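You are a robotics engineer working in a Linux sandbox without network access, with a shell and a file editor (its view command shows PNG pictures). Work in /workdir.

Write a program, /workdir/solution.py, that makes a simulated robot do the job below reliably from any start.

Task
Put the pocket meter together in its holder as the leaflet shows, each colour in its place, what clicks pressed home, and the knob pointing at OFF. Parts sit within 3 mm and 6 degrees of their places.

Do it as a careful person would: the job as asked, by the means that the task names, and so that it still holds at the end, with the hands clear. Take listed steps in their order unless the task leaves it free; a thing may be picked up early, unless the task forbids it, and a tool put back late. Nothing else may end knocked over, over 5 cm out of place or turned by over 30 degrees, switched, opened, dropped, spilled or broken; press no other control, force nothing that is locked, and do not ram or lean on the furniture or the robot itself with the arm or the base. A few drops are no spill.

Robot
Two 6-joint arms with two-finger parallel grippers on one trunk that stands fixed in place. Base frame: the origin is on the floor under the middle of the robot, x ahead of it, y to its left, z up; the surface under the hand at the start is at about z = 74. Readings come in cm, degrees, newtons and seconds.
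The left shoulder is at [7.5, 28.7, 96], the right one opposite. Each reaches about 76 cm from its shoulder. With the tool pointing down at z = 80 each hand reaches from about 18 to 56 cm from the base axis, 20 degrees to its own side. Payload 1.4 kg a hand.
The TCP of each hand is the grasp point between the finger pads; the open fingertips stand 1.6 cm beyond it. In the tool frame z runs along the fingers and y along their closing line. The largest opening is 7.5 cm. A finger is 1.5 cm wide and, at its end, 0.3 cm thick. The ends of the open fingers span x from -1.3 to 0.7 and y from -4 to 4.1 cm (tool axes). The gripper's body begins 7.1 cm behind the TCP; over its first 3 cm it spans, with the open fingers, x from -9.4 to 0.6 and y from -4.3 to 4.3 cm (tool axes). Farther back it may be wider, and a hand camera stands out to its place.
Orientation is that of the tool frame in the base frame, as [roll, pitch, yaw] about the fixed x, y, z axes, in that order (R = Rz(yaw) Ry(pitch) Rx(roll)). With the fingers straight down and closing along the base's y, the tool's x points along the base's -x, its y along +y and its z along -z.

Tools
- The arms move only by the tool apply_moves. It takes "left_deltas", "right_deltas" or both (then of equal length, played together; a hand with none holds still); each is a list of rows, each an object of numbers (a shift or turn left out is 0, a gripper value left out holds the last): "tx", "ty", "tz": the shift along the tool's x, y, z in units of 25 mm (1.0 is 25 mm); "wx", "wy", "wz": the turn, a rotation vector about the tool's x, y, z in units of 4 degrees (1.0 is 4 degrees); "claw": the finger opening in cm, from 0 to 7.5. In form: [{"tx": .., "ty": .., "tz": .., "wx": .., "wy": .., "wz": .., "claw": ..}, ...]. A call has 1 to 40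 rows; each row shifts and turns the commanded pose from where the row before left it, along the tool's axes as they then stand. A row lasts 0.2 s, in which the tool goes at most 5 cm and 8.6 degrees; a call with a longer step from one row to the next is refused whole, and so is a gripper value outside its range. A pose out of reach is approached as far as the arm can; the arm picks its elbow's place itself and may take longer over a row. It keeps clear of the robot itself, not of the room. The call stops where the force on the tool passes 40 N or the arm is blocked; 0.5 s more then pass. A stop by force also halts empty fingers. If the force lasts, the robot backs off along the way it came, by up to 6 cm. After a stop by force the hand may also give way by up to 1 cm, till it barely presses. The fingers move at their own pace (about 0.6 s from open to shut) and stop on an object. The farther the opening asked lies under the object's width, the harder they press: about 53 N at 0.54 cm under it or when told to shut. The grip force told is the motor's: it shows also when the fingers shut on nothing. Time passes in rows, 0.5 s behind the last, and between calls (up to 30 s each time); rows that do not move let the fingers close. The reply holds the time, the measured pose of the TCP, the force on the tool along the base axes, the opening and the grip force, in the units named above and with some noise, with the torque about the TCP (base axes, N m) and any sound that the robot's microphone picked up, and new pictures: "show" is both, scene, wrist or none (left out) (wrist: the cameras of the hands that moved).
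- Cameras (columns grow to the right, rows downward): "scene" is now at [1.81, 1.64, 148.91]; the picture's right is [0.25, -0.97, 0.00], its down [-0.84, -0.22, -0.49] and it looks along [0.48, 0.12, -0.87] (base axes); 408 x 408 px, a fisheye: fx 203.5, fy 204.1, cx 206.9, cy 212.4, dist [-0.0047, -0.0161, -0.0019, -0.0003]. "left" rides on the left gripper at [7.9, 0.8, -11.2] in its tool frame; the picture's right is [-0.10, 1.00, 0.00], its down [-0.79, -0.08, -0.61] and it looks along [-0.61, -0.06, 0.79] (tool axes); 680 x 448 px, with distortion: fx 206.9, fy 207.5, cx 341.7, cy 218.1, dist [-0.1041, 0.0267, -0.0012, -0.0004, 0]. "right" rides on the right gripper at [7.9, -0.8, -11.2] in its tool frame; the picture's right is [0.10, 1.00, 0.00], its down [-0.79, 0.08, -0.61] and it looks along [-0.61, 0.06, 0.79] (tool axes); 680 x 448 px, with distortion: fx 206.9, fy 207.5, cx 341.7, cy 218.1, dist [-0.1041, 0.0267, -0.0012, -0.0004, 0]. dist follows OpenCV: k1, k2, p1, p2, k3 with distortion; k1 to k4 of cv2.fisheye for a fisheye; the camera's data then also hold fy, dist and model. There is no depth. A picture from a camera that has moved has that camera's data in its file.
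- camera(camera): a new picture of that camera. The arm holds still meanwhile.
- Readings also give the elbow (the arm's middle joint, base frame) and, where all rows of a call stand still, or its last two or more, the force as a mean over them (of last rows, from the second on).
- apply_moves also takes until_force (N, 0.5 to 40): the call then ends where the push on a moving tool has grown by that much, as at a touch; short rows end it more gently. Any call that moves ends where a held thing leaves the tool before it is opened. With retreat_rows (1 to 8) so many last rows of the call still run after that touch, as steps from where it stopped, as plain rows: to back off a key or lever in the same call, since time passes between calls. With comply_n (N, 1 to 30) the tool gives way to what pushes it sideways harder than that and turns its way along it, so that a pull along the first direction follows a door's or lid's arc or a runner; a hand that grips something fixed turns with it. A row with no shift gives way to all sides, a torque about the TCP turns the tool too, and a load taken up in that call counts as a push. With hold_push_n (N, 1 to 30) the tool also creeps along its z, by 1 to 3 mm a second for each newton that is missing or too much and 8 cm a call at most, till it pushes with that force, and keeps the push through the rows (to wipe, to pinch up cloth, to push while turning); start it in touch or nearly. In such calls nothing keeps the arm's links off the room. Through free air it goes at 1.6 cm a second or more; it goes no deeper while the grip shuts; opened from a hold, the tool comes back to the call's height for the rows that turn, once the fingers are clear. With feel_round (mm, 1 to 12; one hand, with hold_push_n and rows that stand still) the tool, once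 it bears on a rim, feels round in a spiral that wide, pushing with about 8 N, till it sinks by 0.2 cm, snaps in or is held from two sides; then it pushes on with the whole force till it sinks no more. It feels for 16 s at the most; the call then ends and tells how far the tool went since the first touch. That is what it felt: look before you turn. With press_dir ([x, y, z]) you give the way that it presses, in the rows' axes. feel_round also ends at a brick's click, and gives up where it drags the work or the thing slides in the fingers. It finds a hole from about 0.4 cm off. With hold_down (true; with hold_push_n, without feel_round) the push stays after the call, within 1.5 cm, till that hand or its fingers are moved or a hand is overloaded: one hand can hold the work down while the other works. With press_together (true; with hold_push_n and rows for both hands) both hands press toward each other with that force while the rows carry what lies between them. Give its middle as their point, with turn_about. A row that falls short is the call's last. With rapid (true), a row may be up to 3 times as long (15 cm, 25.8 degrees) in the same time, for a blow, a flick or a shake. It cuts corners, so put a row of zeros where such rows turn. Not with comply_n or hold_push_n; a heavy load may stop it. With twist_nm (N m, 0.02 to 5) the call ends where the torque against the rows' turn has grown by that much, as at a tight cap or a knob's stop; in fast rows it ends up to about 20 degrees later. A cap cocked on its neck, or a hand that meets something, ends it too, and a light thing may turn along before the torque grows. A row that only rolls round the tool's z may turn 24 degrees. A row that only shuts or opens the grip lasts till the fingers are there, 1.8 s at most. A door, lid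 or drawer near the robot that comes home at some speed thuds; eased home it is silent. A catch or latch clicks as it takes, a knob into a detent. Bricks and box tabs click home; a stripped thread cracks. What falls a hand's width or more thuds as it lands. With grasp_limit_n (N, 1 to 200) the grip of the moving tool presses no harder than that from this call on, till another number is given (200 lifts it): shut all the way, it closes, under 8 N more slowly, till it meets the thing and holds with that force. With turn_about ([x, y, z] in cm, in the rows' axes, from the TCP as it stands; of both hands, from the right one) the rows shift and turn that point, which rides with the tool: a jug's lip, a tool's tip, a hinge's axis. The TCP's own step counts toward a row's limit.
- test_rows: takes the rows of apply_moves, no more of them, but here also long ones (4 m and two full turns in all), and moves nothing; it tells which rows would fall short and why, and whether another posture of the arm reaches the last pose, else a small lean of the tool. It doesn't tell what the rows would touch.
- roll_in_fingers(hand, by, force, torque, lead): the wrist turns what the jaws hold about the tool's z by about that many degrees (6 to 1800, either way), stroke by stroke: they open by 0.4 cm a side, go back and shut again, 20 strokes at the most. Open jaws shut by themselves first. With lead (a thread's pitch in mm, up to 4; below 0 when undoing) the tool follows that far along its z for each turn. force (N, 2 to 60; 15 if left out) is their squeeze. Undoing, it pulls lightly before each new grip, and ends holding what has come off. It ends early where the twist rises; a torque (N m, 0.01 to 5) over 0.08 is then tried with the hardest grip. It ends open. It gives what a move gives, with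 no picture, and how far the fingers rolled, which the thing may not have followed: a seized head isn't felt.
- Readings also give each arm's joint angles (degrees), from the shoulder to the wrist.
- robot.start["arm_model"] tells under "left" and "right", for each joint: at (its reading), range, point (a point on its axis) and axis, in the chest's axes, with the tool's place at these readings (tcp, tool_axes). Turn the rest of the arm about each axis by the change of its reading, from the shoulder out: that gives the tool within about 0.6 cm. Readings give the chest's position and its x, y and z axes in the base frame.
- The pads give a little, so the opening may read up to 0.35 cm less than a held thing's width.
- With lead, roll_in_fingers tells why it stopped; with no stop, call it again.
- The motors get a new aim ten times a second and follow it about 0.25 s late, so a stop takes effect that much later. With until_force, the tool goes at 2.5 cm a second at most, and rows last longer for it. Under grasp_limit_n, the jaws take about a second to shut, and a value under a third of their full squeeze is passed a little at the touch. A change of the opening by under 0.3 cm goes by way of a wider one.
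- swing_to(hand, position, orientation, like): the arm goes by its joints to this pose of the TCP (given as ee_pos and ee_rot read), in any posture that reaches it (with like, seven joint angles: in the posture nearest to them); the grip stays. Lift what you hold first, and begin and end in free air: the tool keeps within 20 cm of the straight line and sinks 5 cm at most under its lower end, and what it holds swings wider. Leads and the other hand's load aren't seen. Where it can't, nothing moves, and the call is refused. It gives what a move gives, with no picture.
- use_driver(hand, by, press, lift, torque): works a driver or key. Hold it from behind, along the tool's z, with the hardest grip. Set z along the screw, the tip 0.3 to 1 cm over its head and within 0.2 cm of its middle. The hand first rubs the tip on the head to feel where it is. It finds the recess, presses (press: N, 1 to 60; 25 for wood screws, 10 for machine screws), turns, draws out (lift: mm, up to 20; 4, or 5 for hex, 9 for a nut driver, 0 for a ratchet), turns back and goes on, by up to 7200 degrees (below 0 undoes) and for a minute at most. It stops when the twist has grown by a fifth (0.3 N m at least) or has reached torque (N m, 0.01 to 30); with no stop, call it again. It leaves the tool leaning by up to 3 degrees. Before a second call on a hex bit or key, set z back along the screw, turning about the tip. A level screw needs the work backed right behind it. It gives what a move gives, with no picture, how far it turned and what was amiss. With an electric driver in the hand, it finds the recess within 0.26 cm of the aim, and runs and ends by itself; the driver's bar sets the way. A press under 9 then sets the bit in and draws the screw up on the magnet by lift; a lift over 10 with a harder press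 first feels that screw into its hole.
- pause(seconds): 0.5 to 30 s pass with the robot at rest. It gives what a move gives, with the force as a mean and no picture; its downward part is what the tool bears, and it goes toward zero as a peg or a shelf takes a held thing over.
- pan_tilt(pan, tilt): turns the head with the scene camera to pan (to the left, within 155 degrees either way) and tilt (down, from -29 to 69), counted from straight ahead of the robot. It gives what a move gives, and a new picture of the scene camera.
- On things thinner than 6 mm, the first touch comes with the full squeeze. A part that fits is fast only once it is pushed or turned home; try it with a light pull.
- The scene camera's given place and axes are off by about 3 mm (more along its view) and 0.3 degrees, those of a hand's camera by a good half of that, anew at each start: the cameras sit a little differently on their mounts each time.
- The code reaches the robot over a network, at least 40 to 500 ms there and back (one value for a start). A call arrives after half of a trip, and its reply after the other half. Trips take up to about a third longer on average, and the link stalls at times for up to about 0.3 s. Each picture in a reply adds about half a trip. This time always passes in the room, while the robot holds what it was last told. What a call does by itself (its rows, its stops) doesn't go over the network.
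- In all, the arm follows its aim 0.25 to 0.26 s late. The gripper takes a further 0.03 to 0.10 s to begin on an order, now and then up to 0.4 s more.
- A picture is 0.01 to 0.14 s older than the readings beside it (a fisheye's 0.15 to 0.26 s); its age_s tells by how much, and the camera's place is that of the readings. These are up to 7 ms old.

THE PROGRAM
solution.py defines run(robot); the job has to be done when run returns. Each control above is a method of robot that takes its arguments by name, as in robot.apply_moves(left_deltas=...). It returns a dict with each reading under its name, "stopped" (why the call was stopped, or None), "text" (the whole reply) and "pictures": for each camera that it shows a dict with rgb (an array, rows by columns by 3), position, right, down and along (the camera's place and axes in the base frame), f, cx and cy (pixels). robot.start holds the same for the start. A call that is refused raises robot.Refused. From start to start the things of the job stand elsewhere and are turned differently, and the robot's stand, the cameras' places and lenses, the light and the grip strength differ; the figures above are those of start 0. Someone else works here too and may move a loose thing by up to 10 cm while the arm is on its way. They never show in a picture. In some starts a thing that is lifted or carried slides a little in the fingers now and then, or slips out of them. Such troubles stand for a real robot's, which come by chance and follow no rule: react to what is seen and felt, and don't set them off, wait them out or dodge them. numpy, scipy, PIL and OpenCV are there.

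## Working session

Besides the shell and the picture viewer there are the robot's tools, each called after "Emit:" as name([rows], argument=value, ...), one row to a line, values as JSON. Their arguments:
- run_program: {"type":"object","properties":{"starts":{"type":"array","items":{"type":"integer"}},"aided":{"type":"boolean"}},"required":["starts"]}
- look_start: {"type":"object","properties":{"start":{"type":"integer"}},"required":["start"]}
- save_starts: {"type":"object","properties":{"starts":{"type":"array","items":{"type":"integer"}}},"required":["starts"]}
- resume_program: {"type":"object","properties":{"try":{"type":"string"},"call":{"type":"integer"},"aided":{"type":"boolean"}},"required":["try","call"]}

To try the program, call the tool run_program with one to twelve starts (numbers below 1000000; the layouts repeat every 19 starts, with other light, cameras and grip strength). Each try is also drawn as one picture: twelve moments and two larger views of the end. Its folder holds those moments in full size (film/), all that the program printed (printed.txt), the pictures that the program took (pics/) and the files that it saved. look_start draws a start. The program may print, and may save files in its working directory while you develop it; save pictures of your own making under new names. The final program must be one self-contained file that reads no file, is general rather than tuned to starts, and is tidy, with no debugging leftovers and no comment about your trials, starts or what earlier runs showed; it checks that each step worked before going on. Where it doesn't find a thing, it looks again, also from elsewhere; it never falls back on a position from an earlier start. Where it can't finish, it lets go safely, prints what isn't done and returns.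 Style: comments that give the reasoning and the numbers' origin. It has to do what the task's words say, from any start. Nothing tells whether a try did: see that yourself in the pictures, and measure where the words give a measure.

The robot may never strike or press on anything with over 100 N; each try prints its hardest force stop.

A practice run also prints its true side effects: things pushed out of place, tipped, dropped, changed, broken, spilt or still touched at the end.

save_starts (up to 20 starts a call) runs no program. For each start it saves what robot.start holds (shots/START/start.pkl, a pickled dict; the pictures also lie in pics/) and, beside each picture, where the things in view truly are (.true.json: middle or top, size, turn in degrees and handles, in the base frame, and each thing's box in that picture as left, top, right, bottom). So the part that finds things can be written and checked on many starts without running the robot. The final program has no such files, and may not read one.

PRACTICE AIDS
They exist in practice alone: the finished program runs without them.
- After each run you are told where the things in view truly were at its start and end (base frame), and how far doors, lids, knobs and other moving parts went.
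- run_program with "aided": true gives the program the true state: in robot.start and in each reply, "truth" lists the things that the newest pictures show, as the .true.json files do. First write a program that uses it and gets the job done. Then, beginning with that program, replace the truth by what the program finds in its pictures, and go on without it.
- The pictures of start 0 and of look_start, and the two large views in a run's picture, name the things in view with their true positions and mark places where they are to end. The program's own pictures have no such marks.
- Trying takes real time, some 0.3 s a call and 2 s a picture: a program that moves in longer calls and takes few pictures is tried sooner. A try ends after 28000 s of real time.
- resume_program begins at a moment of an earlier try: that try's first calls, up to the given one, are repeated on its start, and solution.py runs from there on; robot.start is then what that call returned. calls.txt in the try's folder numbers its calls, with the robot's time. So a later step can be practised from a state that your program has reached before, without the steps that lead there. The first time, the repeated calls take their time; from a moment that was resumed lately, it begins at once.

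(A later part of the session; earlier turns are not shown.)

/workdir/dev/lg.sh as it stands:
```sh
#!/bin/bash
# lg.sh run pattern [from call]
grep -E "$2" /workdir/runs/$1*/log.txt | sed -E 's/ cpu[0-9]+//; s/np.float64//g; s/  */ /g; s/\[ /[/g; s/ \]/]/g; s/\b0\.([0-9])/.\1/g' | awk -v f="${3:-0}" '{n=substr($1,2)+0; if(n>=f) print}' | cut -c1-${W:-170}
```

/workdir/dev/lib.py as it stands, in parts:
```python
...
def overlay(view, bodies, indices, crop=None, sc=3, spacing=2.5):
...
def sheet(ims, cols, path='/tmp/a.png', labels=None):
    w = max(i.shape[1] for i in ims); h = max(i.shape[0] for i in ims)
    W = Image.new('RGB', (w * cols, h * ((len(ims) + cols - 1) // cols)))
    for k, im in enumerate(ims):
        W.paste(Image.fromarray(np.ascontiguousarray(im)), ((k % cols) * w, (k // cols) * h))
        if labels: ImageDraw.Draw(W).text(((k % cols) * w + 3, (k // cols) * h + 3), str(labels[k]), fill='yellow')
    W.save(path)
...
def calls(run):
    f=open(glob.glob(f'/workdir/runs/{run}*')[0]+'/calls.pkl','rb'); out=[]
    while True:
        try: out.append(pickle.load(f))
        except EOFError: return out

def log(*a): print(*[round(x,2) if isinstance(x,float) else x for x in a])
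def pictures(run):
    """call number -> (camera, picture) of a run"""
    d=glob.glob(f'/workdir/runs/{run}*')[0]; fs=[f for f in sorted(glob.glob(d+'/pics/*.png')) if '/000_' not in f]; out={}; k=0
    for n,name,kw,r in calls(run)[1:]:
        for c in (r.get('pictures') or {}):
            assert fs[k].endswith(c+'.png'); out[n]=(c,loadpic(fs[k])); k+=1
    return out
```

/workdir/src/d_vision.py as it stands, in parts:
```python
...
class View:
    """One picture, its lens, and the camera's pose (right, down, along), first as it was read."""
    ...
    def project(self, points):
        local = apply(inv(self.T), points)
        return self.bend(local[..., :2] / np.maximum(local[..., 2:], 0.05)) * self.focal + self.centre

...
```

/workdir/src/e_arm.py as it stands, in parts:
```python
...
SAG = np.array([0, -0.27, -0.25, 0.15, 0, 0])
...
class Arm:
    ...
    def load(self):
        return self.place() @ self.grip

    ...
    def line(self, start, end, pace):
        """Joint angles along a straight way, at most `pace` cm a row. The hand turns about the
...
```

```bash
cd /workdir && cat dev/lib.py | head -80
```

```text
import glob, pickle, json, sys
import os
for f in sorted(glob.glob(os.environ.get('SRC','/workdir/src')+'/[a-z]_*.py')): exec(compile(open(f).read(), f, 'exec'))
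np.set_printoptions(suppress=True, linewidth=200, precision=3)
from PIL import Image, ImageDraw
def loadpic(path):
    p = json.load(open(path[:-4] + '.json')); p['rgb'] = np.array(Image.open(path).convert('RGB')); return p
def render(view, bodies, crop=None, ss=1):
    h, w = view.rgb.shape[:2]; l, t, r, b = crop or (0, 0, w, h)
    u, v = np.meshgrid(l + (np.arange((r - l) * ss) + .5) / ss - .5, t + (np.arange((b - t) * ss) + .5) / ss - .5)
    c = cast(bodies, view.T[:3, 3], view.rays(np.stack([u, v], -1)))[1]
    return np.nan_to_num(c).reshape(*u.shape, 3).clip(0, 255).astype(np.uint8)
def overlay(view, bodies, indices, crop=None, sc=3, spacing=2.5):
    h, w = view.rgb.shape[:2]; l, t, r, b = crop or (0, 0, w, h)
    im = cv2.warpAffine(view.rgb.astype(np.uint8), np.array([[sc, 0, (.5 - l) * sc - .5], [0, sc, (.5 - t) * sc - .5]]), ((r - l) * sc, (b - t) * sc), flags=cv2.INTER_CUBIC)
    for i in indices:
        tr = Trace(view, bodies, i); tr.measure(bodies[i][1], 2); m = tr.misses(bodies[i][1])
        for p, wt, mm in zip(tr.pixels, tr.weight, m):
            q = ((p - [l, t] + .5) * sc - .5) * 16
            cv2.circle(im, (int(q[0]), int(q[1])), 14, (0, 255, 0) if wt > .3 and abs(mm) < .6 else (255, 255, 0) if wt > .3 else (255, 0, 0), -1, cv2.LINE_AA, 4)
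    return im[::-1, ::-1] if not view.fisheye else im
def sheet(ims, cols, path='/tmp/a.png', labels=None):
    w = max(i.shape[1] for i in ims); h = max(i.shape[0] for i in ims)
    W = Image.new('RGB', (w * cols, h * ((len(ims) + cols - 1) // cols)))
    for k, im in enumerate(ims):
        W.paste(Image.fromarray(np.ascontiguousarray(im)), ((k % cols) * w, (k // cols) * h))
        if labels: ImageDraw.Draw(W).text(((k % cols) * w + 3, (k // cols) * h + 3), str(labels[k]), fill='yellow')
    W.save(path)
def ortho(view, T, xr, yr, z, ppc=60, grid=True):
    """top view of plane z in frame T: X up, Y left"""
    xs = np.arange(xr[1], xr[0], -1 / ppc); ys = np.arange(yr[1], yr[0], -1 / ppc)
    Y, X = np.meshgrid(ys, xs)
    px = view.project(apply(T, np.stack([X, Y, np.full_like(X, z)], -1)))
    im = cv2.remap(view.rgb, px.astype(np.float32), None, cv2.INTER_CUBIC).clip(0, 255).astype(np.uint8)
    if grid:
        for x in range(int(np.ceil(xr[0])), int(xr[1]) + 1):
            for y in range(int(np.ceil(yr[0])), int(yr[1]) + 1):
                cv2.drawMarker(im, (int(round((yr[1] - y) * ppc)), int(round((xr[1] - x) * ppc))), (0, 255, 255) if x and y else (255, 0, 0), cv2.MARKER_CROSS, 7)
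    return im
def tool(r,side):
    T=np.eye(4); T[:3,:3]=Rotation.from_euler('xyz',r[side+'_ee_rot'],degrees=True).as_matrix(); T[:3,3]=r[side+'_ee_pos']; return T
def handbodies(T,w): return [(SHAPES[s],T@flat(0,s*w/2,0)) for s in SIDES]+[(SHAPES['palm'],T)]
def mount_of(r,side):
    v=View(r['pictures'][side]); v.T=inv(tool(r,side))@v.T
    b=handbodies(np.eye(4),r[side+'_gripper_width'])+[(SHAPES['table'],pose((-20,-15,12),(180,0,0)))]
    fit_view(v,b,[0,1],(.2,.2,.2,.2,.2,.2),rounds=((6,4),(3,2,2)),spacing=2)
    return v.T
NAMES={'meter board':'board','display block':'display','switch rotor':'rotor','block battery':'battery','meter front shell':'front shell','range knob':'knob','black socket collar':'black collar','red socket collar':'red collar','parts board':'mat','meter back shell':'holder'}
def truth_poses(things):
    out={}
    for t in things:
        n=NAMES.get(t['name'],t['name'])
        if n in SHAPES: out[n]=flat(*t['centre'][:2],74 if n in('mat','holder') else t['foot_top_z'][0],t['yaw']+90)
    return out
def start_truth(st):
    out={}
    for c in ('left','right','scene'): out.update(truth_poses(json.load(open(f'/workdir/shots/{st%19}/pics/000_{c}.true.json'))['things']))
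    return out

def calls(run):
    f=open(glob.glob(f'/workdir/runs/{run}*')[0]+'/calls.pkl','rb'); out=[]
    while True:
        try: out.append(pickle.load(f))
        except EOFError: return out

def log(*a): print(*[round(x,2) if isinstance(x,float) else x for x in a])
def pictures(run):
    """call number -> (camera, picture) of a run"""
    d=glob.glob(f'/workdir/runs/{run}*')[0]; fs=[f for f in sorted(glob.glob(d+'/pics/*.png')) if '/000_' not in f]; out={}; k=0
    for n,name,kw,r in calls(run)[1:]:
        for c in (r.get('pictures') or {}):
            assert fs[k].endswith(c+'.png'); out[n]=(c,loadpic(fs[k])); k+=1
    return out
```

```bash
cd /workdir && python - <<'E'
import json,glob
for s in range(19):
    seen={}
    for f in sorted(glob.glob(f'shots/{s}/pics/*.true.json')):
        d=json.load(open(f))
        for x in d['things']:
            seen[x['name']]=x
    k=seen.get('range knob')
    print(s,'knob',k and (k['centre'],k['yaw'],k.get('tilt')),[(n,x['tilt']) for n,x in seen.items() if x.get('tilt') and n!='range knob'])
E
export OMP_NUM_THREADS=1 OPENBLAS_NUM_THREADS=1; UPTO=30 python dev/replay.py 032_start213; python - <<'E'
exec(open('/workdir/dev/lib.py').read())
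L=pickle.load(open('/tmp/looks_032_start213.pkl','rb'))
ims=[]
print(list(L))
for n in (12,14,16):
    d=L[n]; v=View(dict(d['pic'],rgb=d['rgb'])); v.T=d['T']
    c=v.project(np.array([35.8,-8.1,75.9])).astype(int); crop=(c[0]-40,c[1]-40,c[0]+40,c[1]+40)
    ims+=[overlay(v,[],[],crop,5)]
sheet(ims,3)
E
```

```text
0 knob ([50.5, -14.9, 76.0], -87.0, 0) []
1 knob ([32.5, -18.0, 75.9], -45.0, 0) []
2 knob ([39.1, -9.1, 75.9], -126.0, 0) [('display block', 15)]
3 knob ([44.4, -9.0, 76.0], -88.0, 0) []
4 knob ([35.7, -8.3, 75.9], 35.0, 30) []
5 knob ([52.5, -10.4, 76.0], -91.0, 0) []
6 knob ([44.2, -9.3, 76.0], -82.0, 0) []
7 knob ([43.8, -17.8, 76.0], -87.0, 0) []
8 knob ([34.4, -14.9, 75.9], 79.0, 0) []
9 knob ([41.6, 0.2, 75.9], 3.0, 0) []
10 knob ([52.3, -16.1, 75.9], -11.0, 0) []
11 knob ([45.6, -17.4, 75.9], 120.0, 0) [('display block', 14)]
12 knob ([38.9, -7.7, 75.9], 35.0, 0) []
13 knob ([52.6, -2.2, 75.9], 1.0, 0) []
14 knob ([36.3, -13.6, 76.0], -87.0, 0) []
15 knob ([40.2, -4.7, 75.9], 145.0, 0) []
16 knob ([37.8, -1.5, 75.9], 67.0, 0) []
17 knob ([51.4, -11.9, 75.9], 100.0, 0) []
18 knob ([38.0, -14.1, 76.0], -100.0, 0) []
AssertionError((30, 'apply_moves', 'apply_moves'))
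032_start213 10
[5, 7, 10, 12, 14, 16, 19, 21, 26, 29]
```

View /tmp/a.png

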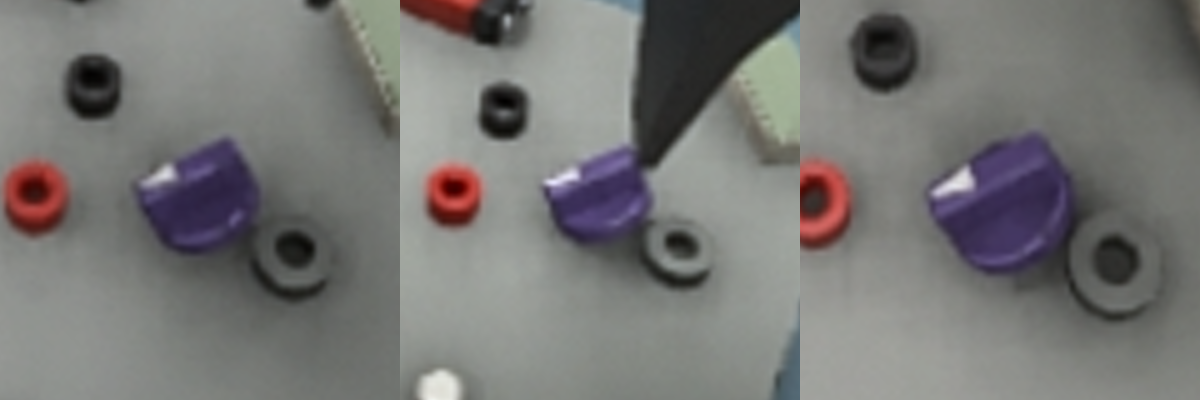

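```bash
cd /workdir && W=220 dev/lg.sh 032_start224 '.' 260 | head -34
```

```text
[261 474s] follow left 9 step [0. -3.29 -2.62 5.91 0. 0.] miss [0. -.35 .58 -.56 -.02 .1] sag [-.17 -.45 .66 -.85 -.29 -.19] drag [.18 .14 -.27 .01 -.1 .04]
[262 474s] look left doubt 1.58 score .85 off [-.02 -.01 -.03 -.08 .03 .09] {}
[262 474s] SEAT front shell True .85 458 [-.04 0. .05 -.13 .08 .06] .86 [-.05 0. .06 -.21 .13 .06]
[262 474s] SNAP knob call 262
[262 474s] PLAN knob True ('left', (1.8), 'yaw', 235, 0, 'lean', 8, 1.0, 0, array([49.4, 13.5, 78.]))
[263 482s] follow left 28 step [25.06 12.07 -26.08 24.93 -14.31 -98.25] miss [.23 -1.01 1.87 -1.03 .19 .35] sag [-.17 -.52 .75 -.85 -.29 -.19] drag [.18 .18 -.34 -.06 -.1 .04]
[264 482s] look left doubt 3.76 score .82 off [.03 .07 -.17 -.07 -.03 -.2] {'holder': (.34, 14)}
[265 485s] follow left 6 step [.3 1.44 6.63 -8.22 .22 .56] miss [.12 -.58 1.52 -.32 .22 .36] sag [-.12 -.68 .75 -.85 -.29 -.12] drag [.21 .08 -.44 -.15 -.1 -0.]
[266 485s] look left doubt 2.06 score .8 off [.14 .12 -.03 .03 .06 .02] {'holder': (.27, 11)}
[267 488s] follow left 6 step [.33 .25 2.66 -2.35 .25 .46] miss [.38 .23 1.74 -.87 -.63 .05] sag [-.1 -.8 .75 -.85 -.22 -.05] drag [.22 .01 -.34 -.12 -.06 .04]
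[267 488s] down [.8 -.1 .95 -.39 -1.21 .35]
[267 488s] PLAN knob True ('left', (2.0), 'yaw', 235, 0, 'lean', 16, 1.0, 0, array([49.4, 13.5, 78.]))
[268 491s] follow left 6 step [-2.5 -5.33 -.57 5.89 -8.6 -2.56] miss [.34 -.59 1.45 -.42 .69 .14] sag [-0. -.72 .75 -.85 -.35 -.04] drag [.28 .06 -.24 -.02 -.14 .05]
[269 491s] look left doubt 2.2 score .83 off [-.04 .01 -.02 -.03 .01 0.] {'knob': (.08, 164)}
[269 491s] tipped knob .34 .33 1.8 [1.53 .94 0.] [40.5 -3.83 75.9]
[269 491s] review knob .08 .34 [-.04 .38 -0. 0. 0. -14.46]
[269 491s] tipped knob .34 .34 1.47 [1.41 .41 0.] [40.5 -3.82 75.89]
[269 491s] find knob merit .61 score .33 162 [40.47 -3.84 74.8] -138.99 .02 [[.64, .3], [.63, .27], [.63, .3], [.61, .34], [.61, .27]]
[270 505s] follow left 37 step [-87.95 -51.57 46.25 8.94 16.31 81.08] miss [-.69 .09 -.65 .16 -.27 -.63] sag [.07 -.84 .75 -.85 -.21 -.01] drag [.24 .13 -.15 .03 -.22 .03]
[271 510s] follow right 21 step [82.4 25.36 -13.22 -22.55 3.03 19.04] miss [.09 .63 -.22 -.03 .04 .04] sag [-.04 -.12 -.32 .12 .03 0.] drag [.09 -.05 -.1 -.09 .02 -0.]
[272 510s] look right doubt 4.17 score .85 off [.01 -.12 .06 .22 .05 -.07] {}
[272 510s] tipped knob .38 .39 1.57 [-.9 -1.29 -0.] [40.34 -3.77 75.9]
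[272 510s] find knob merit .61 score .35 140 [40.36 -3.77 74.8] 83.36 .05 [[.61, .35], [.61, .38], [.58, .32], [.56, .28], [.54, .26]]
[273 516s] follow right 3 step [1.31 4.83 -6.85 2.52 .33 .66] miss [.16 .05 -.31 .14 .11 .07] sag [-.02 0. -.36 .11 .03 .01] drag [.11 .02 -.08 -.1 .02 -.01]
[274 516s] look right doubt 1.9 score .86 off [.04 0. -.03 0. .03 .05] {}
[274 516s] tipped knob .38 .39 1.57 [-1.32 -.85 -0.] [40.32 -3.77 75.91]
[274 516s] find knob merit .62 score .35 146 [40.34 -3.77 74.8] 84.65 .04 [[.62, .38], [.61, .35], [.6, .36], [.58, .31], [.57, .27]]
[275 522s] follow right 5 step [5.23 -13.09 19.85 -6.76 .46 2.67] miss [.08 .65 -.32 .04 .08 .06] sag [.01 .01 -.42 .14 .05 .02] drag [.12 .03 -.04 -.08 .03 0.]
[276 522s] look right doubt 3.71 score .85 off [-.05 .07 -.08 -.03 -.15 .13] {}
[276 522s] tipped knob .42 .41 1.06 [.42 -.97 0.] [40.21 -3.76 75.9]
[276 522s] find knob merit .6 score .33 134 [40.24 -3.75 74.8] 85.7 .03 [[.62, .34], [.6, .42], [.59, .29], [.58, .3], [.55, .29]]
[277 529s] follow right 8 step [-9. 31.42 -51.37 20.04 -.78 -4.53] miss [.01 .87 -.97 .47 -.08 .07] sag [.03 .14 -.49 .15 .07 .04] drag [.13 -.05 -.08 -.09 .04 .01]
[278 529s] look right doubt 4.2 score .86 off [.02 -.07 .06 .18 .17 .07] {}
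[278 529s] tipped knob .49 .49 .44 [-.43 -.06 -0.] [40.3 -3.78 75.86]
```

```bash
cd /workdir && export OMP_NUM_THREADS=1 OPENBLAS_NUM_THREADS=1; python - <<'E'
exec(open('/workdir/dev/lib.py').read())
p=pictures('032_start224'); ns=[n for n in p if 258<n<275]; print(ns)
ims=[]
for n in ns[:6]:
    im=p[n][1]['rgb'][::-1,::-1][262-90:262+60,340-75:340+75]; ims.append(cv2.resize(im,(450,450),interpolation=cv2.INTER_CUBIC))
sheet(ims,3,labels=ns)
E
```

```text
[262, 264, 266, 269, 272, 274]
```

View /tmp/a.png

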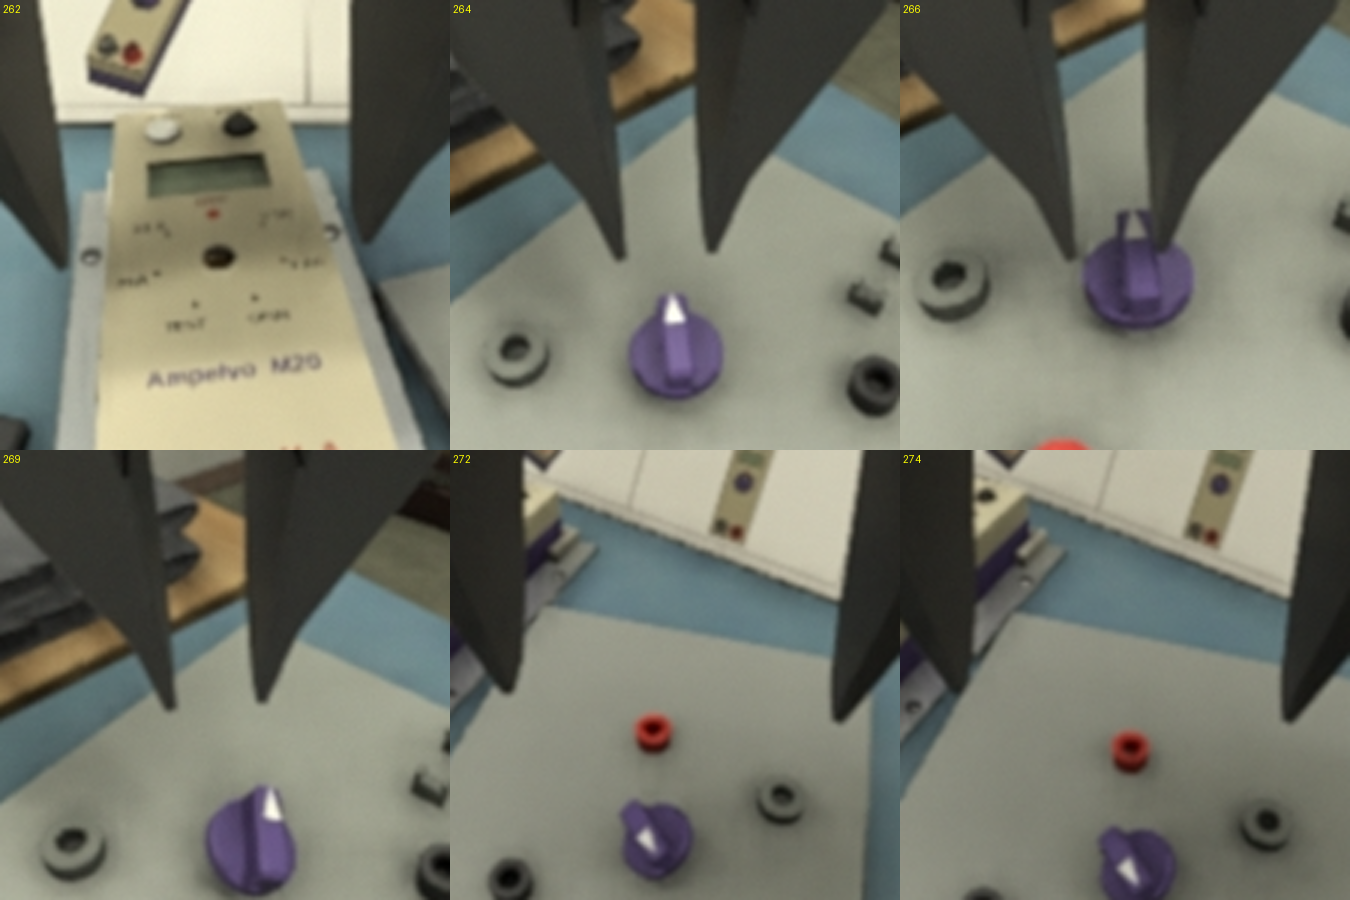

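```bash
cd /workdir && W=230 dev/lg.sh 032_start224 'follow left|INTERR|SNAP|press|CAME' 225 | sed -E 's/step \[[^]]*\]//' | head -36
```

```text
[226 418s] follow left 6  miss [.06 .59 -.61 .59 -.02 0.] sag [-.02 -.91 .75 -.85 -.3 -.09] drag [.08 .16 -.17 -.1 -.14 -.01]
[228 421s] follow left 11  miss [0. .87 .16 -.27 .01 -0.] sag [-0. -.8 .63 -.73 -.3 -.09] drag [.07 .23 -.24 -.18 -.14 -.01]
[231 426s] follow left 9  miss [0. -.17 .77 -.37 .11 -.01] sag [-0. -.8 .63 -.73 -.3 -.09] drag [.07 .23 -.24 -.18 -.14 -.01]
[232 426s] SNAP front_shell call 232
[233 431s] follow left 13  miss [-.36 .64 .2 .36 -.31 -.09] sag [-0. -.83 .75 -.81 -.3 -.09] drag [.07 .25 -.33 -.22 -.14 -.01]
[235 434s] follow left 7  miss [-.28 .47 -.42 .32 -.06 -.19] sag [-.08 -.7 .75 -.73 -.36 -.11] drag [.12 .18 -.31 -.18 -.11 0.]
[237 436s] follow left 6  miss [-.03 .66 0. .2 -.02 .04] sag [-.13 -.61 .67 -.67 -.36 -.14] drag [.15 .23 -.36 -.22 -.11 .02]
[238 439s] follow left 7  miss [-.13 .68 .43 .27 .15 -.2] sag [-.14 -.48 .67 -.63 -.36 -.14] drag [.15 .31 -.36 -.24 -.11 .02]
[240 442s] follow left 7  miss [0. .16 -0. -.17 .09 -0.] sag [-.16 -.34 .75 -.58 -.33 -.18] drag [.17 .23 -.31 -.27 -.13 .04]
[242 444s] follow left 6  miss [-.07 .23 -.45 -.03 -.09 -.03] sag [-.16 -.31 .75 -.61 -.33 -.18] drag [.17 .25 -.31 -.25 -.13 .04]
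[243 446s] follow left 3  miss [0. .05 -.01 -.2 .01 -0.] sag [-.18 -.26 .66 -.61 -.33 -.18] drag [.18 .28 -.36 -.25 -.13 .05]
[246 450s] follow left 6  miss [0. .11 -.39 .03 -.01 0.] sag [-.18 -.26 .66 -.65 -.33 -.18] drag [.18 .28 -.36 -.22 -.13 .05]
[247 453s] follow left 14  miss [.04 -.46 .01 -.11 .17 -.06] sag [-.18 -.24 .58 -.65 -.33 -.18] drag [.18 .27 -.32 -.22 -.13 .05]
[249 456s] follow left 5  miss [0. -.61 .4 -.1 -.03 -.1] sag [-.17 -.33 .58 -.67 -.29 -.19] drag [.18 .21 -.32 -.23 -.11 .04]
[251 458s] follow left 3  miss [0. .02 0. .19 .03 0.] sag [-.17 -.45 .66 -.69 -.29 -.19] drag [.18 .14 -.27 -.22 -.11 .04]
[252 460s] follow left 3  miss [0. 0. 0. -.2 .09 0.] sag [-.17 -.45 .66 -.65 -.29 -.19] drag [.18 .14 -.27 -.2 -.1 .04]
[253 461s] follow left 3  miss [0. -.03 -0. -.18 .03 -.01] sag [-.17 -.45 .66 -.69 -.29 -.19] drag [.18 .14 -.27 -.22 -.1 .04]
[254 463s] follow left 3  miss [0. .01 0. -.19 -.01 0.] sag [-.17 -.45 .66 -.77 -.29 -.19] drag [.18 .14 -.27 -.18 -.1 .04]
[255 464s] follow left 3  miss [0. -0. .01 -.18 -.01 0.] sag [-.17 -.45 .66 -.84 -.29 -.19] drag [.18 .14 -.27 -.13 -.1 .04]
[256 465s] follow left 3  miss [0. 0. -0. -.17 .01 -0.] sag [-.17 -.45 .66 -.85 -.29 -.19] drag [.18 .14 -.27 -.08 -.1 .04]
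[257 467s] follow left 3  miss [0. -.02 .06 -.2 .01 0.] sag [-.17 -.45 .66 -.85 -.29 -.19] drag [.18 .14 -.27 -.04 -.1 .04]
[259 471s] follow left 12  miss [0. .93 .11 -.3 -0. 0.] sag [-.17 -.45 .66 -.85 -.29 -.19] drag [.18 .14 -.27 .01 -.1 .04]
[261 474s] follow left 9  miss [0. -.35 .58 -.56 -.02 .1] sag [-.17 -.45 .66 -.85 -.29 -.19] drag [.18 .14 -.27 .01 -.1 .04]
[262 474s] SNAP knob call 262
[263 482s] follow left 28  miss [.23 -1.01 1.87 -1.03 .19 .35] sag [-.17 -.52 .75 -.85 -.29 -.19] drag [.18 .18 -.34 -.06 -.1 .04]
[265 485s] follow left 6  miss [.12 -.58 1.52 -.32 .22 .36] sag [-.12 -.68 .75 -.85 -.29 -.12] drag [.21 .08 -.44 -.15 -.1 -0.]
[267 488s] follow left 6  miss [.38 .23 1.74 -.87 -.63 .05] sag [-.1 -.8 .75 -.85 -.22 -.05] drag [.22 .01 -.34 -.12 -.06 .04]
[268 491s] follow left 6  miss [.34 -.59 1.45 -.42 .69 .14] sag [-0. -.72 .75 -.85 -.35 -.04] drag [.28 .06 -.24 -.02 -.14 .05]
[270 505s] follow left 37  miss [-.69 .09 -.65 .16 -.27 -.63] sag [.07 -.84 .75 -.85 -.21 -.01] drag [.24 .13 -.15 .03 -.22 .03]
[280 543s] follow left 19  miss [-.42 .27 .86 -.49 .13 -.28] sag [-.07 -.82 .62 -.82 -.21 -.14] drag [.32 .14 -.07 .05 -.22 -.04]
[282 548s] follow left 8  miss [-.05 .81 .42 -.29 .18 .2] sag [-.15 -.77 .75 -.85 -.18 -.2] drag [.27 .17 -.17 -.01 -.24 -.01]
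[284 553s] follow left 17  miss [-.34 .39 -.12 -.13 -.21 -.71] sag [-.16 -.61 .75 -.85 -.15 -.16] drag [.27 .08 -.12 .03 -.22 .01]
```

```bash
cd /workdir && W=200 dev/lg.sh 032_start222 'follow left|INTERR|SNAP|PLAN|down|shut' 50 | sed -E 's/step \[[^]]*\]//; s/drag.*//' | head -56
```

```text
[51 143s] follow left 6  miss [.18 .05 -.36 .16 .01 -.01] sag [.02 -.12 -.29 .14 .01 -.01] 
[53 146s] follow left 6  miss [0. .22 .04 .13 .03 -.09] sag [.06 -.11 -.37 .17 .01 -.01] 
[53 146s] down [.29 .02 .24 -.18 -.54 .27]
[54 148s] follow left 3  miss [0. .08 .04 .14 -0. -0.] sag [.06 -.07 -.37 .2 .02 -.01] 
[55 149s] shut .77 .68 34.7
[57 152s] follow left 7  miss [0. -.17 .24 -.57 .01 -0.] sag [.06 -.05 -.37 .23 .02 -.01] 
[58 154s] INTERRUPTED board stopped in row 9 (left hand): the held thing left the tool; the commanded pose is now the measured one
[59 156s] follow left 6  miss [.39 2.86 -.6 .84 .87 2.3] sag [.06 -.08 -.32 .11 .02 -.01] 
[60 156s] PLAN board True ('left', (.3), 'yaw', 337, 0, 'lean', 16, 1.0, 0, array([49.2, 8.7, 76.6]))
[61 166s] follow left 7  miss [.81 1.54 .8 1.15 1.54 2.42] sag [.06 -.08 -.32 .11 .02 -.01] 
[63 170s] follow left 7  miss [.57 1.16 .48 .55 1.09 1.92] sag [.22 -.08 -.16 .27 .18 .15] 
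[65 173s] follow left 9  miss [.47 .87 .14 .51 .94 1.66] sag [.33 .08 -.06 .38 .34 .31] 
[65 173s] down [.63 .04 .68 -.79 -1.46 -1.38]
[65 173s] PLAN board True ('left', (.4), 'yaw', 322, 345, 'lean', 16, 1.0, 0, array([49.2, 8.7, 76.6]))
[66 176s] follow left 7  miss [.34 .53 .36 .27 1.24 2.61] sag [.43 .24 -.04 .48 .5 .47] 
[68 180s] follow left 6  miss [.27 .49 .39 .13 .5 1.39] sag [.43 .24 -.04 .48 .5 .47] 
[70 183s] follow left 7  miss [.29 .42 .21 -.09 .44 1.43] sag [.48 .33 .04 .51 .6 .63] 
[70 183s] down [.32 .11 .37 -.21 -.68 -1.2]
[71 184s] follow left 3  miss [0. .05 .02 .29 .7 .5] sag [.56 .42 .09 .49 .71 .79] 
[72 186s] follow left 3  miss [0. .01 .06 -.04 .21 .93] sag [.56 .43 .09 .59 .85 .79] 
[73 187s] follow left 3  miss [0. .04 0. -.06 .01 .3] sag [.56 .43 .09 .59 .89 .95] 
[74 189s] follow left 3  miss [0. .09 .03 -0. 0. .4] sag [.56 .43 .09 .58 .89 .95] 
[75 190s] shut .79 .68 22.2
[77 193s] follow left 6  miss [0. .67 .87 -.08 .11 .5] sag [.56 .48 .09 .58 .89 .95] 
[78 196s] follow left 10  miss [-.14 1.49 -1.53 1.18 -.5 .3] sag [.56 .61 .25 .56 .89 .95] 
[80 200s] follow left 6  miss [-.22 .82 -1.53 .7 -.01 .08] sag [.53 .73 .09 .72 .79 1.] 
[82 202s] follow left 3  miss [0. .16 -.47 .51 -.26 .1] sag [.47 .73 -.07 .86 .79 1.] 
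[83 204s] follow left 3  miss [0. -.01 -.14 .06 0. .1] sag [.47 .73 -.07 .96 .74 1.] 
[84 205s] follow left 3  miss [0. .05 -.82 .25 .11 .31] sag [.47 .73 -.07 .96 .74 1.] 
[85 207s] follow left 3  miss [0. .07 -.25 -.21 -.01 .32] sag [.47 .73 -.07 .96 .74 1.] 
[86 208s] follow left 3  miss [0. 0. -.54 .49 .02 .19] sag [.47 .73 -.07 .92 .73 1.] 
[87 210s] follow left 3  miss [0. .02 -.01 -.02 .09 .32] sag [.47 .73 -.07 1.02 .73 1.] 
[89 212s] follow left 3  miss [0. .51 -1.47 .98 .11 .1] sag [.47 .73 -.07 1.02 .73 1.] 
[91 215s] follow left 3  miss [0. .14 -.12 .15 -.14 0.] sag [.47 .73 -.23 1.15 .76 1.] 
[93 219s] follow left 11  miss [0. 1.07 -.3 .06 -0. .1] sag [.47 .73 -.23 1.15 .73 1.] 
[96 224s] follow left 9  miss [0. 1.91 -.19 .27 -0. .2] sag [.47 .73 -.23 1.15 .73 1.] 
[97 224s] SNAP white_fuse call 97
[97 224s] PLAN white fuse True ('left', (4.7), 'yaw', 0, 0, 'lean', 30, 1.0, 0, array([45.7, 10.1, 77.2]))
[98 229s] follow left 9  miss [-.45 2.34 -3.55 2.32 -1.38 .1] sag [.47 .73 -.27 1.15 .73 1.] 
[100 232s] follow left 6  miss [-.19 2.03 -2.13 2.13 -.65 .86] sag [.47 .73 -.27 1.15 .73 1.] 
[102 236s] follow left 8  miss [0. 2.15 -2.6 1.78 -.51 1.03] sag [.43 .73 -.43 1.15 .6 1.] 
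[102 236s] down [.02 .41 .74 -.14 -1.25 -.61]
[102 236s] PLAN white fuse True ('left', (5.2), 'yaw', 0, 0, 'lean', 24, 1.0, -.07, array([45.7, 10.1, 77.2]))
[103 239s] follow left 7  miss [-.31 2.4 -3.36 1.47 -.42 .37] sag [.43 .73 -.43 1.15 .6 1.] 
[105 243s] follow left 7  miss [-.04 2.18 -3.73 2.04 -.59 .28] sag [.43 .73 -.43 1.15 .6 1.] 
[107 246s] follow left 7  miss [0. 2.25 -3.04 1.42 -.51 .28] sag [.43 .73 -.43 1.15 .6 1.] 
[107 246s] down [-.22 .56 .56 .01 -.79 -.04]
[107 246s] PLAN white fuse True ('left', (6.9), 'yaw', 0, 0, 'lean', 36, 1.0, 0, array([45.8, 10.1, 77.2]))
[108 249s] follow left 8  miss [-.28 3.59 -4.18 3.46 -1.34 1.49] sag [.43 .73 -.43 1.15 .6 1.] 
[110 253s] follow left 7  miss [-.1 2.24 -2.85 2.82 -.45 1.08] sag [.43 .73 -.43 1.15 .6 1.] 
[112 256s] follow left 8  miss [0. 2.04 -2.87 2.28 -.41 1.13] sag [.43 .73 -.43 1.15 .6 1.] 
[112 256s] down [-.08 .4 .6 -.19 -1.23 -.72]
[112 256s] PLAN white fuse True ('left', (7.2), 'yaw', 0, 0, 'lean', 16, 1.0, -.14, array([45.8, 10.1, 77.2]))
[113 260s] follow left 10  miss [-.31 2.74 -3.54 1.74 -.42 1.37] sag [.43 .73 -.43 1.15 .6 1.] 
[115 264s] follow left 7  miss [-.14 2. -3.5 1.62 -.62 .48] sag [.43 .73 -.43 1.15 .6 1.] 
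[117 267s] follow left 7  miss [0. 2.05 -2.78 1.11 -.63 .26] sag [.43 .73 -.43 1.15 .6 1.] 
```

```bash
cd /workdir && export OMP_NUM_THREADS=1 OPENBLAS_NUM_THREADS=1; python - <<'E'
exec(open('/workdir/dev/lib.py').read())
import os
for d in sorted(glob.glob('/workdir/runs/03[0-2]_*')+glob.glob('/workdir/runs/029_*')):
    r=os.path.basename(d); st=[(n,rp['stopped'][:70]) for n,nm,k,rp in calls(r)[1:] if isinstance(rp,dict) and rp.get('stopped')]
    L=[l for l in open(d+'/log.txt') if ' follow ' in l]
    mx={}
    for l in L:
        side=l.split('follow')[1].split()[0]
        sag=np.array(l.split('sag [')[1].split(']')[0].split(),float)-SAG
        mx[side]=max(mx.get(side,0),np.abs(sag).max())
    print(r,{k:round(v,2) for k,v in mx.items()},st)
E
W=230 dev/lg.sh 032_start224 'follow left|INTERR|SNAP|CAME' 150 | sed -E 's/step \[[^]]*\]//; s/drag.*//' | head -48
```

```text
029_start173 {'left': np.float64(0.12)} []
029_start182 {'left': np.float64(0.31), 'right': np.float64(0.92)} []
029_start183 {'left': np.float64(0.32), 'right': np.float64(0.66)} []
029_start185 {'left': np.float64(0.61), 'right': np.float64(0.32)} []
030_start186 {'left': np.float64(1.0), 'right': np.float64(0.36)} [(136, 'stopped in row 6 (left hand): the arm was blocked (hand on something o'), (139, 'stopped in row 6 (left hand): the arm was blocked (hand on something o'), (140, 'stopped in row 6 (left hand): the arm was blocked (hand on something o')]
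030_start187 {'left': np.float64(0.42), 'right': np.float64(0.32)} []
030_start189 {'left': np.float64(0.71), 'right': np.float64(0.25)} []
030_start192 {'left': np.float64(0.39), 'right': np.float64(0.4)} []
030_start204 {'left': np.float64(0.67), 'right': np.float64(0.48)} []
031_start193 {'left': np.float64(0.55), 'right': np.float64(0.39)} []
031_start196 {'left': np.float64(0.65), 'right': np.float64(0.49)} []
031_start198 {'left': np.float64(0.38), 'right': np.float64(0.2)} []
031_start200 {'left': np.float64(0.37), 'right': np.float64(0.46)} []
031_start201 {'left': np.float64(0.33), 'right': np.float64(1.0)} []
031_start205 {'left': np.float64(0.51), 'right': np.float64(0.24)} []
032_start209 {'left': np.float64(1.0), 'right': np.float64(0.79)} []
032_start210 {'left': np.float64(0.48), 'right': np.float64(0.64)} []
032_start213 {'left': np.float64(0.49), 'right': np.float64(0.27)} []
032_start214 {'left': np.float64(0.55), 'right': np.float64(0.21)} []
032_start216 {'left': np.float64(0.36), 'right': np.float64(0.64)} []
032_start218 {'left': np.float64(0.96), 'right': np.float64(0.3)} []
032_start222 {'left': np.float64(1.0), 'right': np.float64(0.46)} [(58, 'stopped in row 9 (left hand): the held thing left the tool; the comman')]
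032_start224 {'left': np.float64(1.0), 'right': np.float64(0.57)} []
[152 294s] follow left 6  miss [0. -.13 .62 -.35 .09 0.] sag [-.14 -.67 .08 -.27 -.15 -.15] 
[153 298s] follow left 16  miss [.08 .29 -.11 -.06 -.22 -.22] sag [-.14 -.7 .2 -.34 -.15 -.15] 
[155 301s] follow left 5  miss [0. -.25 .87 -.39 -.15 -.34] sag [-.12 -.64 .18 -.35 -.2 -.19] 
[157 303s] follow left 3  miss [0. .02 .01 .09 -.11 -0.] sag [-.12 -.69 .34 -.43 -.23 -.28] 
[159 305s] follow left 3  miss [0. .05 -.07 .13 -.05 -0.] sag [-.12 -.69 .34 -.41 -.25 -.28] 
[161 309s] follow left 12  miss [0. .97 -.06 -.1 -.1 0.] sag [-.12 -.69 .34 -.35 -.26 -.28] 
[163 313s] follow left 9  miss [0. .08 .46 -.35 .01 -0.] sag [-.12 -.69 .34 -.35 -.26 -.28] 
[164 313s] SNAP black_button call 164
[165 317s] follow left 10  miss [-.29 .04 .15 -.17 -.19 .12] sag [-.12 -.68 .43 -.41 -.26 -.28] 
[167 320s] follow left 7  miss [.15 .09 -.02 .02 .12 .15] sag [-.18 -.67 .46 -.45 -.3 -.26] 
[169 323s] follow left 6  miss [0. .25 -.2 -.01 -.01 .23] sag [-.15 -.65 .46 -.45 -.27 -.23] 
[170 324s] follow left 3  miss [0. .1 .08 -.03 .14 -0.] sag [-.15 -.6 .42 -.45 -.27 -.16] 
[171 326s] follow left 3  miss [0. -.24 .07 -.04 .01 -0.] sag [-.15 -.58 .42 -.45 -.24 -.16] 
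[172 327s] follow left 3  miss [0. -.16 .01 .04 -.02 .01] sag [-.15 -.63 .42 -.45 -.24 -.16] 
[173 328s] follow left 3  miss [0. .47 -.04 .04 .01 -0.] sag [-.15 -.69 .42 -.45 -.24 -.16] 
[174 330s] follow left 3  miss [0. .4 -0. .02 .01 -0.] sag [-.15 -.6 .42 -.45 -.24 -.16] 
[175 331s] follow left 3  miss [0. .38 .02 -.01 -.01 0.] sag [-.15 -.52 .42 -.45 -.24 -.16] 
[176 333s] follow left 3  miss [0. -.24 .02 .03 .03 -.01] sag [-.15 -.41 .42 -.45 -.24 -.16] 
[177 334s] follow left 3  miss [0. -.22 .18 -.13 -.02 .01] sag [-.15 -.46 .42 -.45 -.24 -.16] 
[180 338s] follow left 6  miss [0. -.14 .57 -.36 .01 -0.] sag [-.15 -.53 .42 -.45 -.24 -.16] 
[181 341s] follow left 11  miss [.25 .29 -.01 .07 -.13 .16] sag [-.15 -.56 .53 -.52 -.24 -.16] 
[183 344s] follow left 5  miss [.05 -.49 .89 -.59 -.02 .01] sag [-.1 -.5 .53 -.51 -.27 -.16] 
[185 346s] follow left 3  miss [0. .01 0. -.1 .11 -0.] sag [-.09 -.6 .69 -.63 -.27 -.16] 
[187 350s] follow left 11  miss [0. .84 -.01 .34 -.08 -0.] sag [-.09 -.6 .69 -.65 -.27 -.16] 
[189 353s] follow left 9  miss [0. .24 -.16 .04 -.01 0.] sag [-.09 -.6 .69 -.65 -.27 -.16] 
[190 353s] SNAP rotor call 190
[191 359s] follow left 11  miss [.19 .08 .27 -.06 .18 .16] sag [-.09 -.55 .66 -.64 -.27 -.16] 
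[193 362s] follow left 6  miss [0. -.34 .48 -.15 -.11 -0.] sag [-.05 -.53 .71 -.65 -.24 -.13] 
[195 364s] follow left 5  miss [0. -.09 .12 -0. .02 0.] sag [-.05 -.6 .75 -.68 -.26 -.13] 
[198 368s] follow left 6  miss [0. -.22 .5 -.15 .02 -0.] sag [-.05 -.62 .75 -.68 -.25 -.13] 
[199 372s] follow left 13  miss [-.06 .22 .52 -.55 -.04 .13] sag [-.05 -.66 .75 -.71 -.25 -.13] 
[201 375s] follow left 5  miss [0. -.31 .28 .14 .09 .12] sag [-.06 -.62 .75 -.82 -.26 -.1] 
[203 378s] follow left 3  miss [0. .02 0. .14 -.06 0.] sag [-.06 -.68 .75 -.79 -.26 -.08] 
[204 379s] follow left 3  miss [0. -0. 0. .14 -.02 0.] sag [-.06 -.68 .75 -.76 -.27 -.08] 
[205 380s] follow left 3  miss [0. .03 -.01 .12 .02 -0.] sag [-.06 -.68 .75 -.7 -.27 -.08] 
[206 382s] follow left 3  miss [0. -.02 .04 .07 .07 .01] sag [-.06 -.68 .75 -.63 -.27 -.08] 
[208 385s] follow left 3  miss [0. -.01 .05 -.4 .01 -0.] sag [-.06 -.68 .75 -.58 -.27 -.08] 
[209 386s] follow left 3  miss [0. .04 -0. .03 .01 -0.] sag [-.06 -.68 .75 -.66 -.27 -.08] 
[211 390s] follow left 13  miss [0. .76 .01 .04 -.02 0.] sag [-.06 -.68 .75 -.65 -.27 -.08] 
[214 396s] follow left 9  miss [0. .22 .1 -.26 .02 -.01] sag [-.06 -.68 .75 -.65 -.27 -.08] 
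[215 396s] SNAP display call 215
[216 401s] follow left 13  miss [.15 -.99 2.6 -1.46 .22 .08] sag [-.06 -.64 .75 -.7 -.27 -.08] 
[218 404s] follow left 6  miss [.21 -.43 .76 -.32 .09 .01] sag [-.06 -.64 .75 -.7 -.27 -.08] 
[220 406s] follow left 6  miss [.08 .05 .03 -.02 -.01 0.] sag [0. -.72 .75 -.77 -.27 -.08] 
[223 410s] follow left 6  miss [0. -.93 1.56 -.83 .01 -0.] sag [.02 -.72 .75 -.77 -.27 -.08] 
[224 414s] follow left 18  miss [-.16 -.2 .57 -.12 -.11 -.06] sag [.02 -.88 .75 -.85 -.27 -.08] 
[226 418s] follow left 6  miss [.06 .59 -.61 .59 -.02 0.] sag [-.02 -.91 .75 -.85 -.3 -.09] 
[228 421s] follow left 11  miss [0. .87 .16 -.27 .01 -0.] sag [-0. -.8 .63 -.73 -.3 -.09] 
```

```bash
cd /workdir && python - <<'E'
import glob,os,re,numpy as np
from PIL import Image,ImageDraw
runs=['032_start224','032_start218','032_start209','031_start201','029_start182','030_start189','031_start196','032_start214']
W=Image.new('RGB',(1400,4*220),'white'); D=ImageDraw.Draw(W)
cols=['gray','blue','red','green','orange','purple']
SAG=np.array([0, -0.27, -0.25, 0.15, 0, 0])
for k,r in enumerate(runs):
    x0,y0=(k%2)*700,(k//2)*220+110
    D.line([x0,y0,x0+690,y0],fill='black'); D.text((x0+3,y0-105),r,fill='black')
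    for s in (-1,1): D.line([x0,y0+s*80,x0+690,y0+s*80],fill='lightgray')
    for l in open(glob.glob(f'runs/{r}*')[0]+'/log.txt'):
        if ' follow ' not in l: continue
        n=int(l[1:].split()[0]); side=l.split('follow')[1].split()[0]
        sag=np.array(l.split('sag [')[1].split(']')[0].split(),float)-SAG
        for j in range(6):
            x,y=x0+n*1.5,y0-sag[j]*80
            if side=='left': D.ellipse([x-1.5,y-1.5,x+1.5,y+1.5],fill=cols[j])
            else: D.line([x,y-3,x,y+3],fill=cols[j])
W.save('/tmp/a.png')
E
```

```text
(no output)
```

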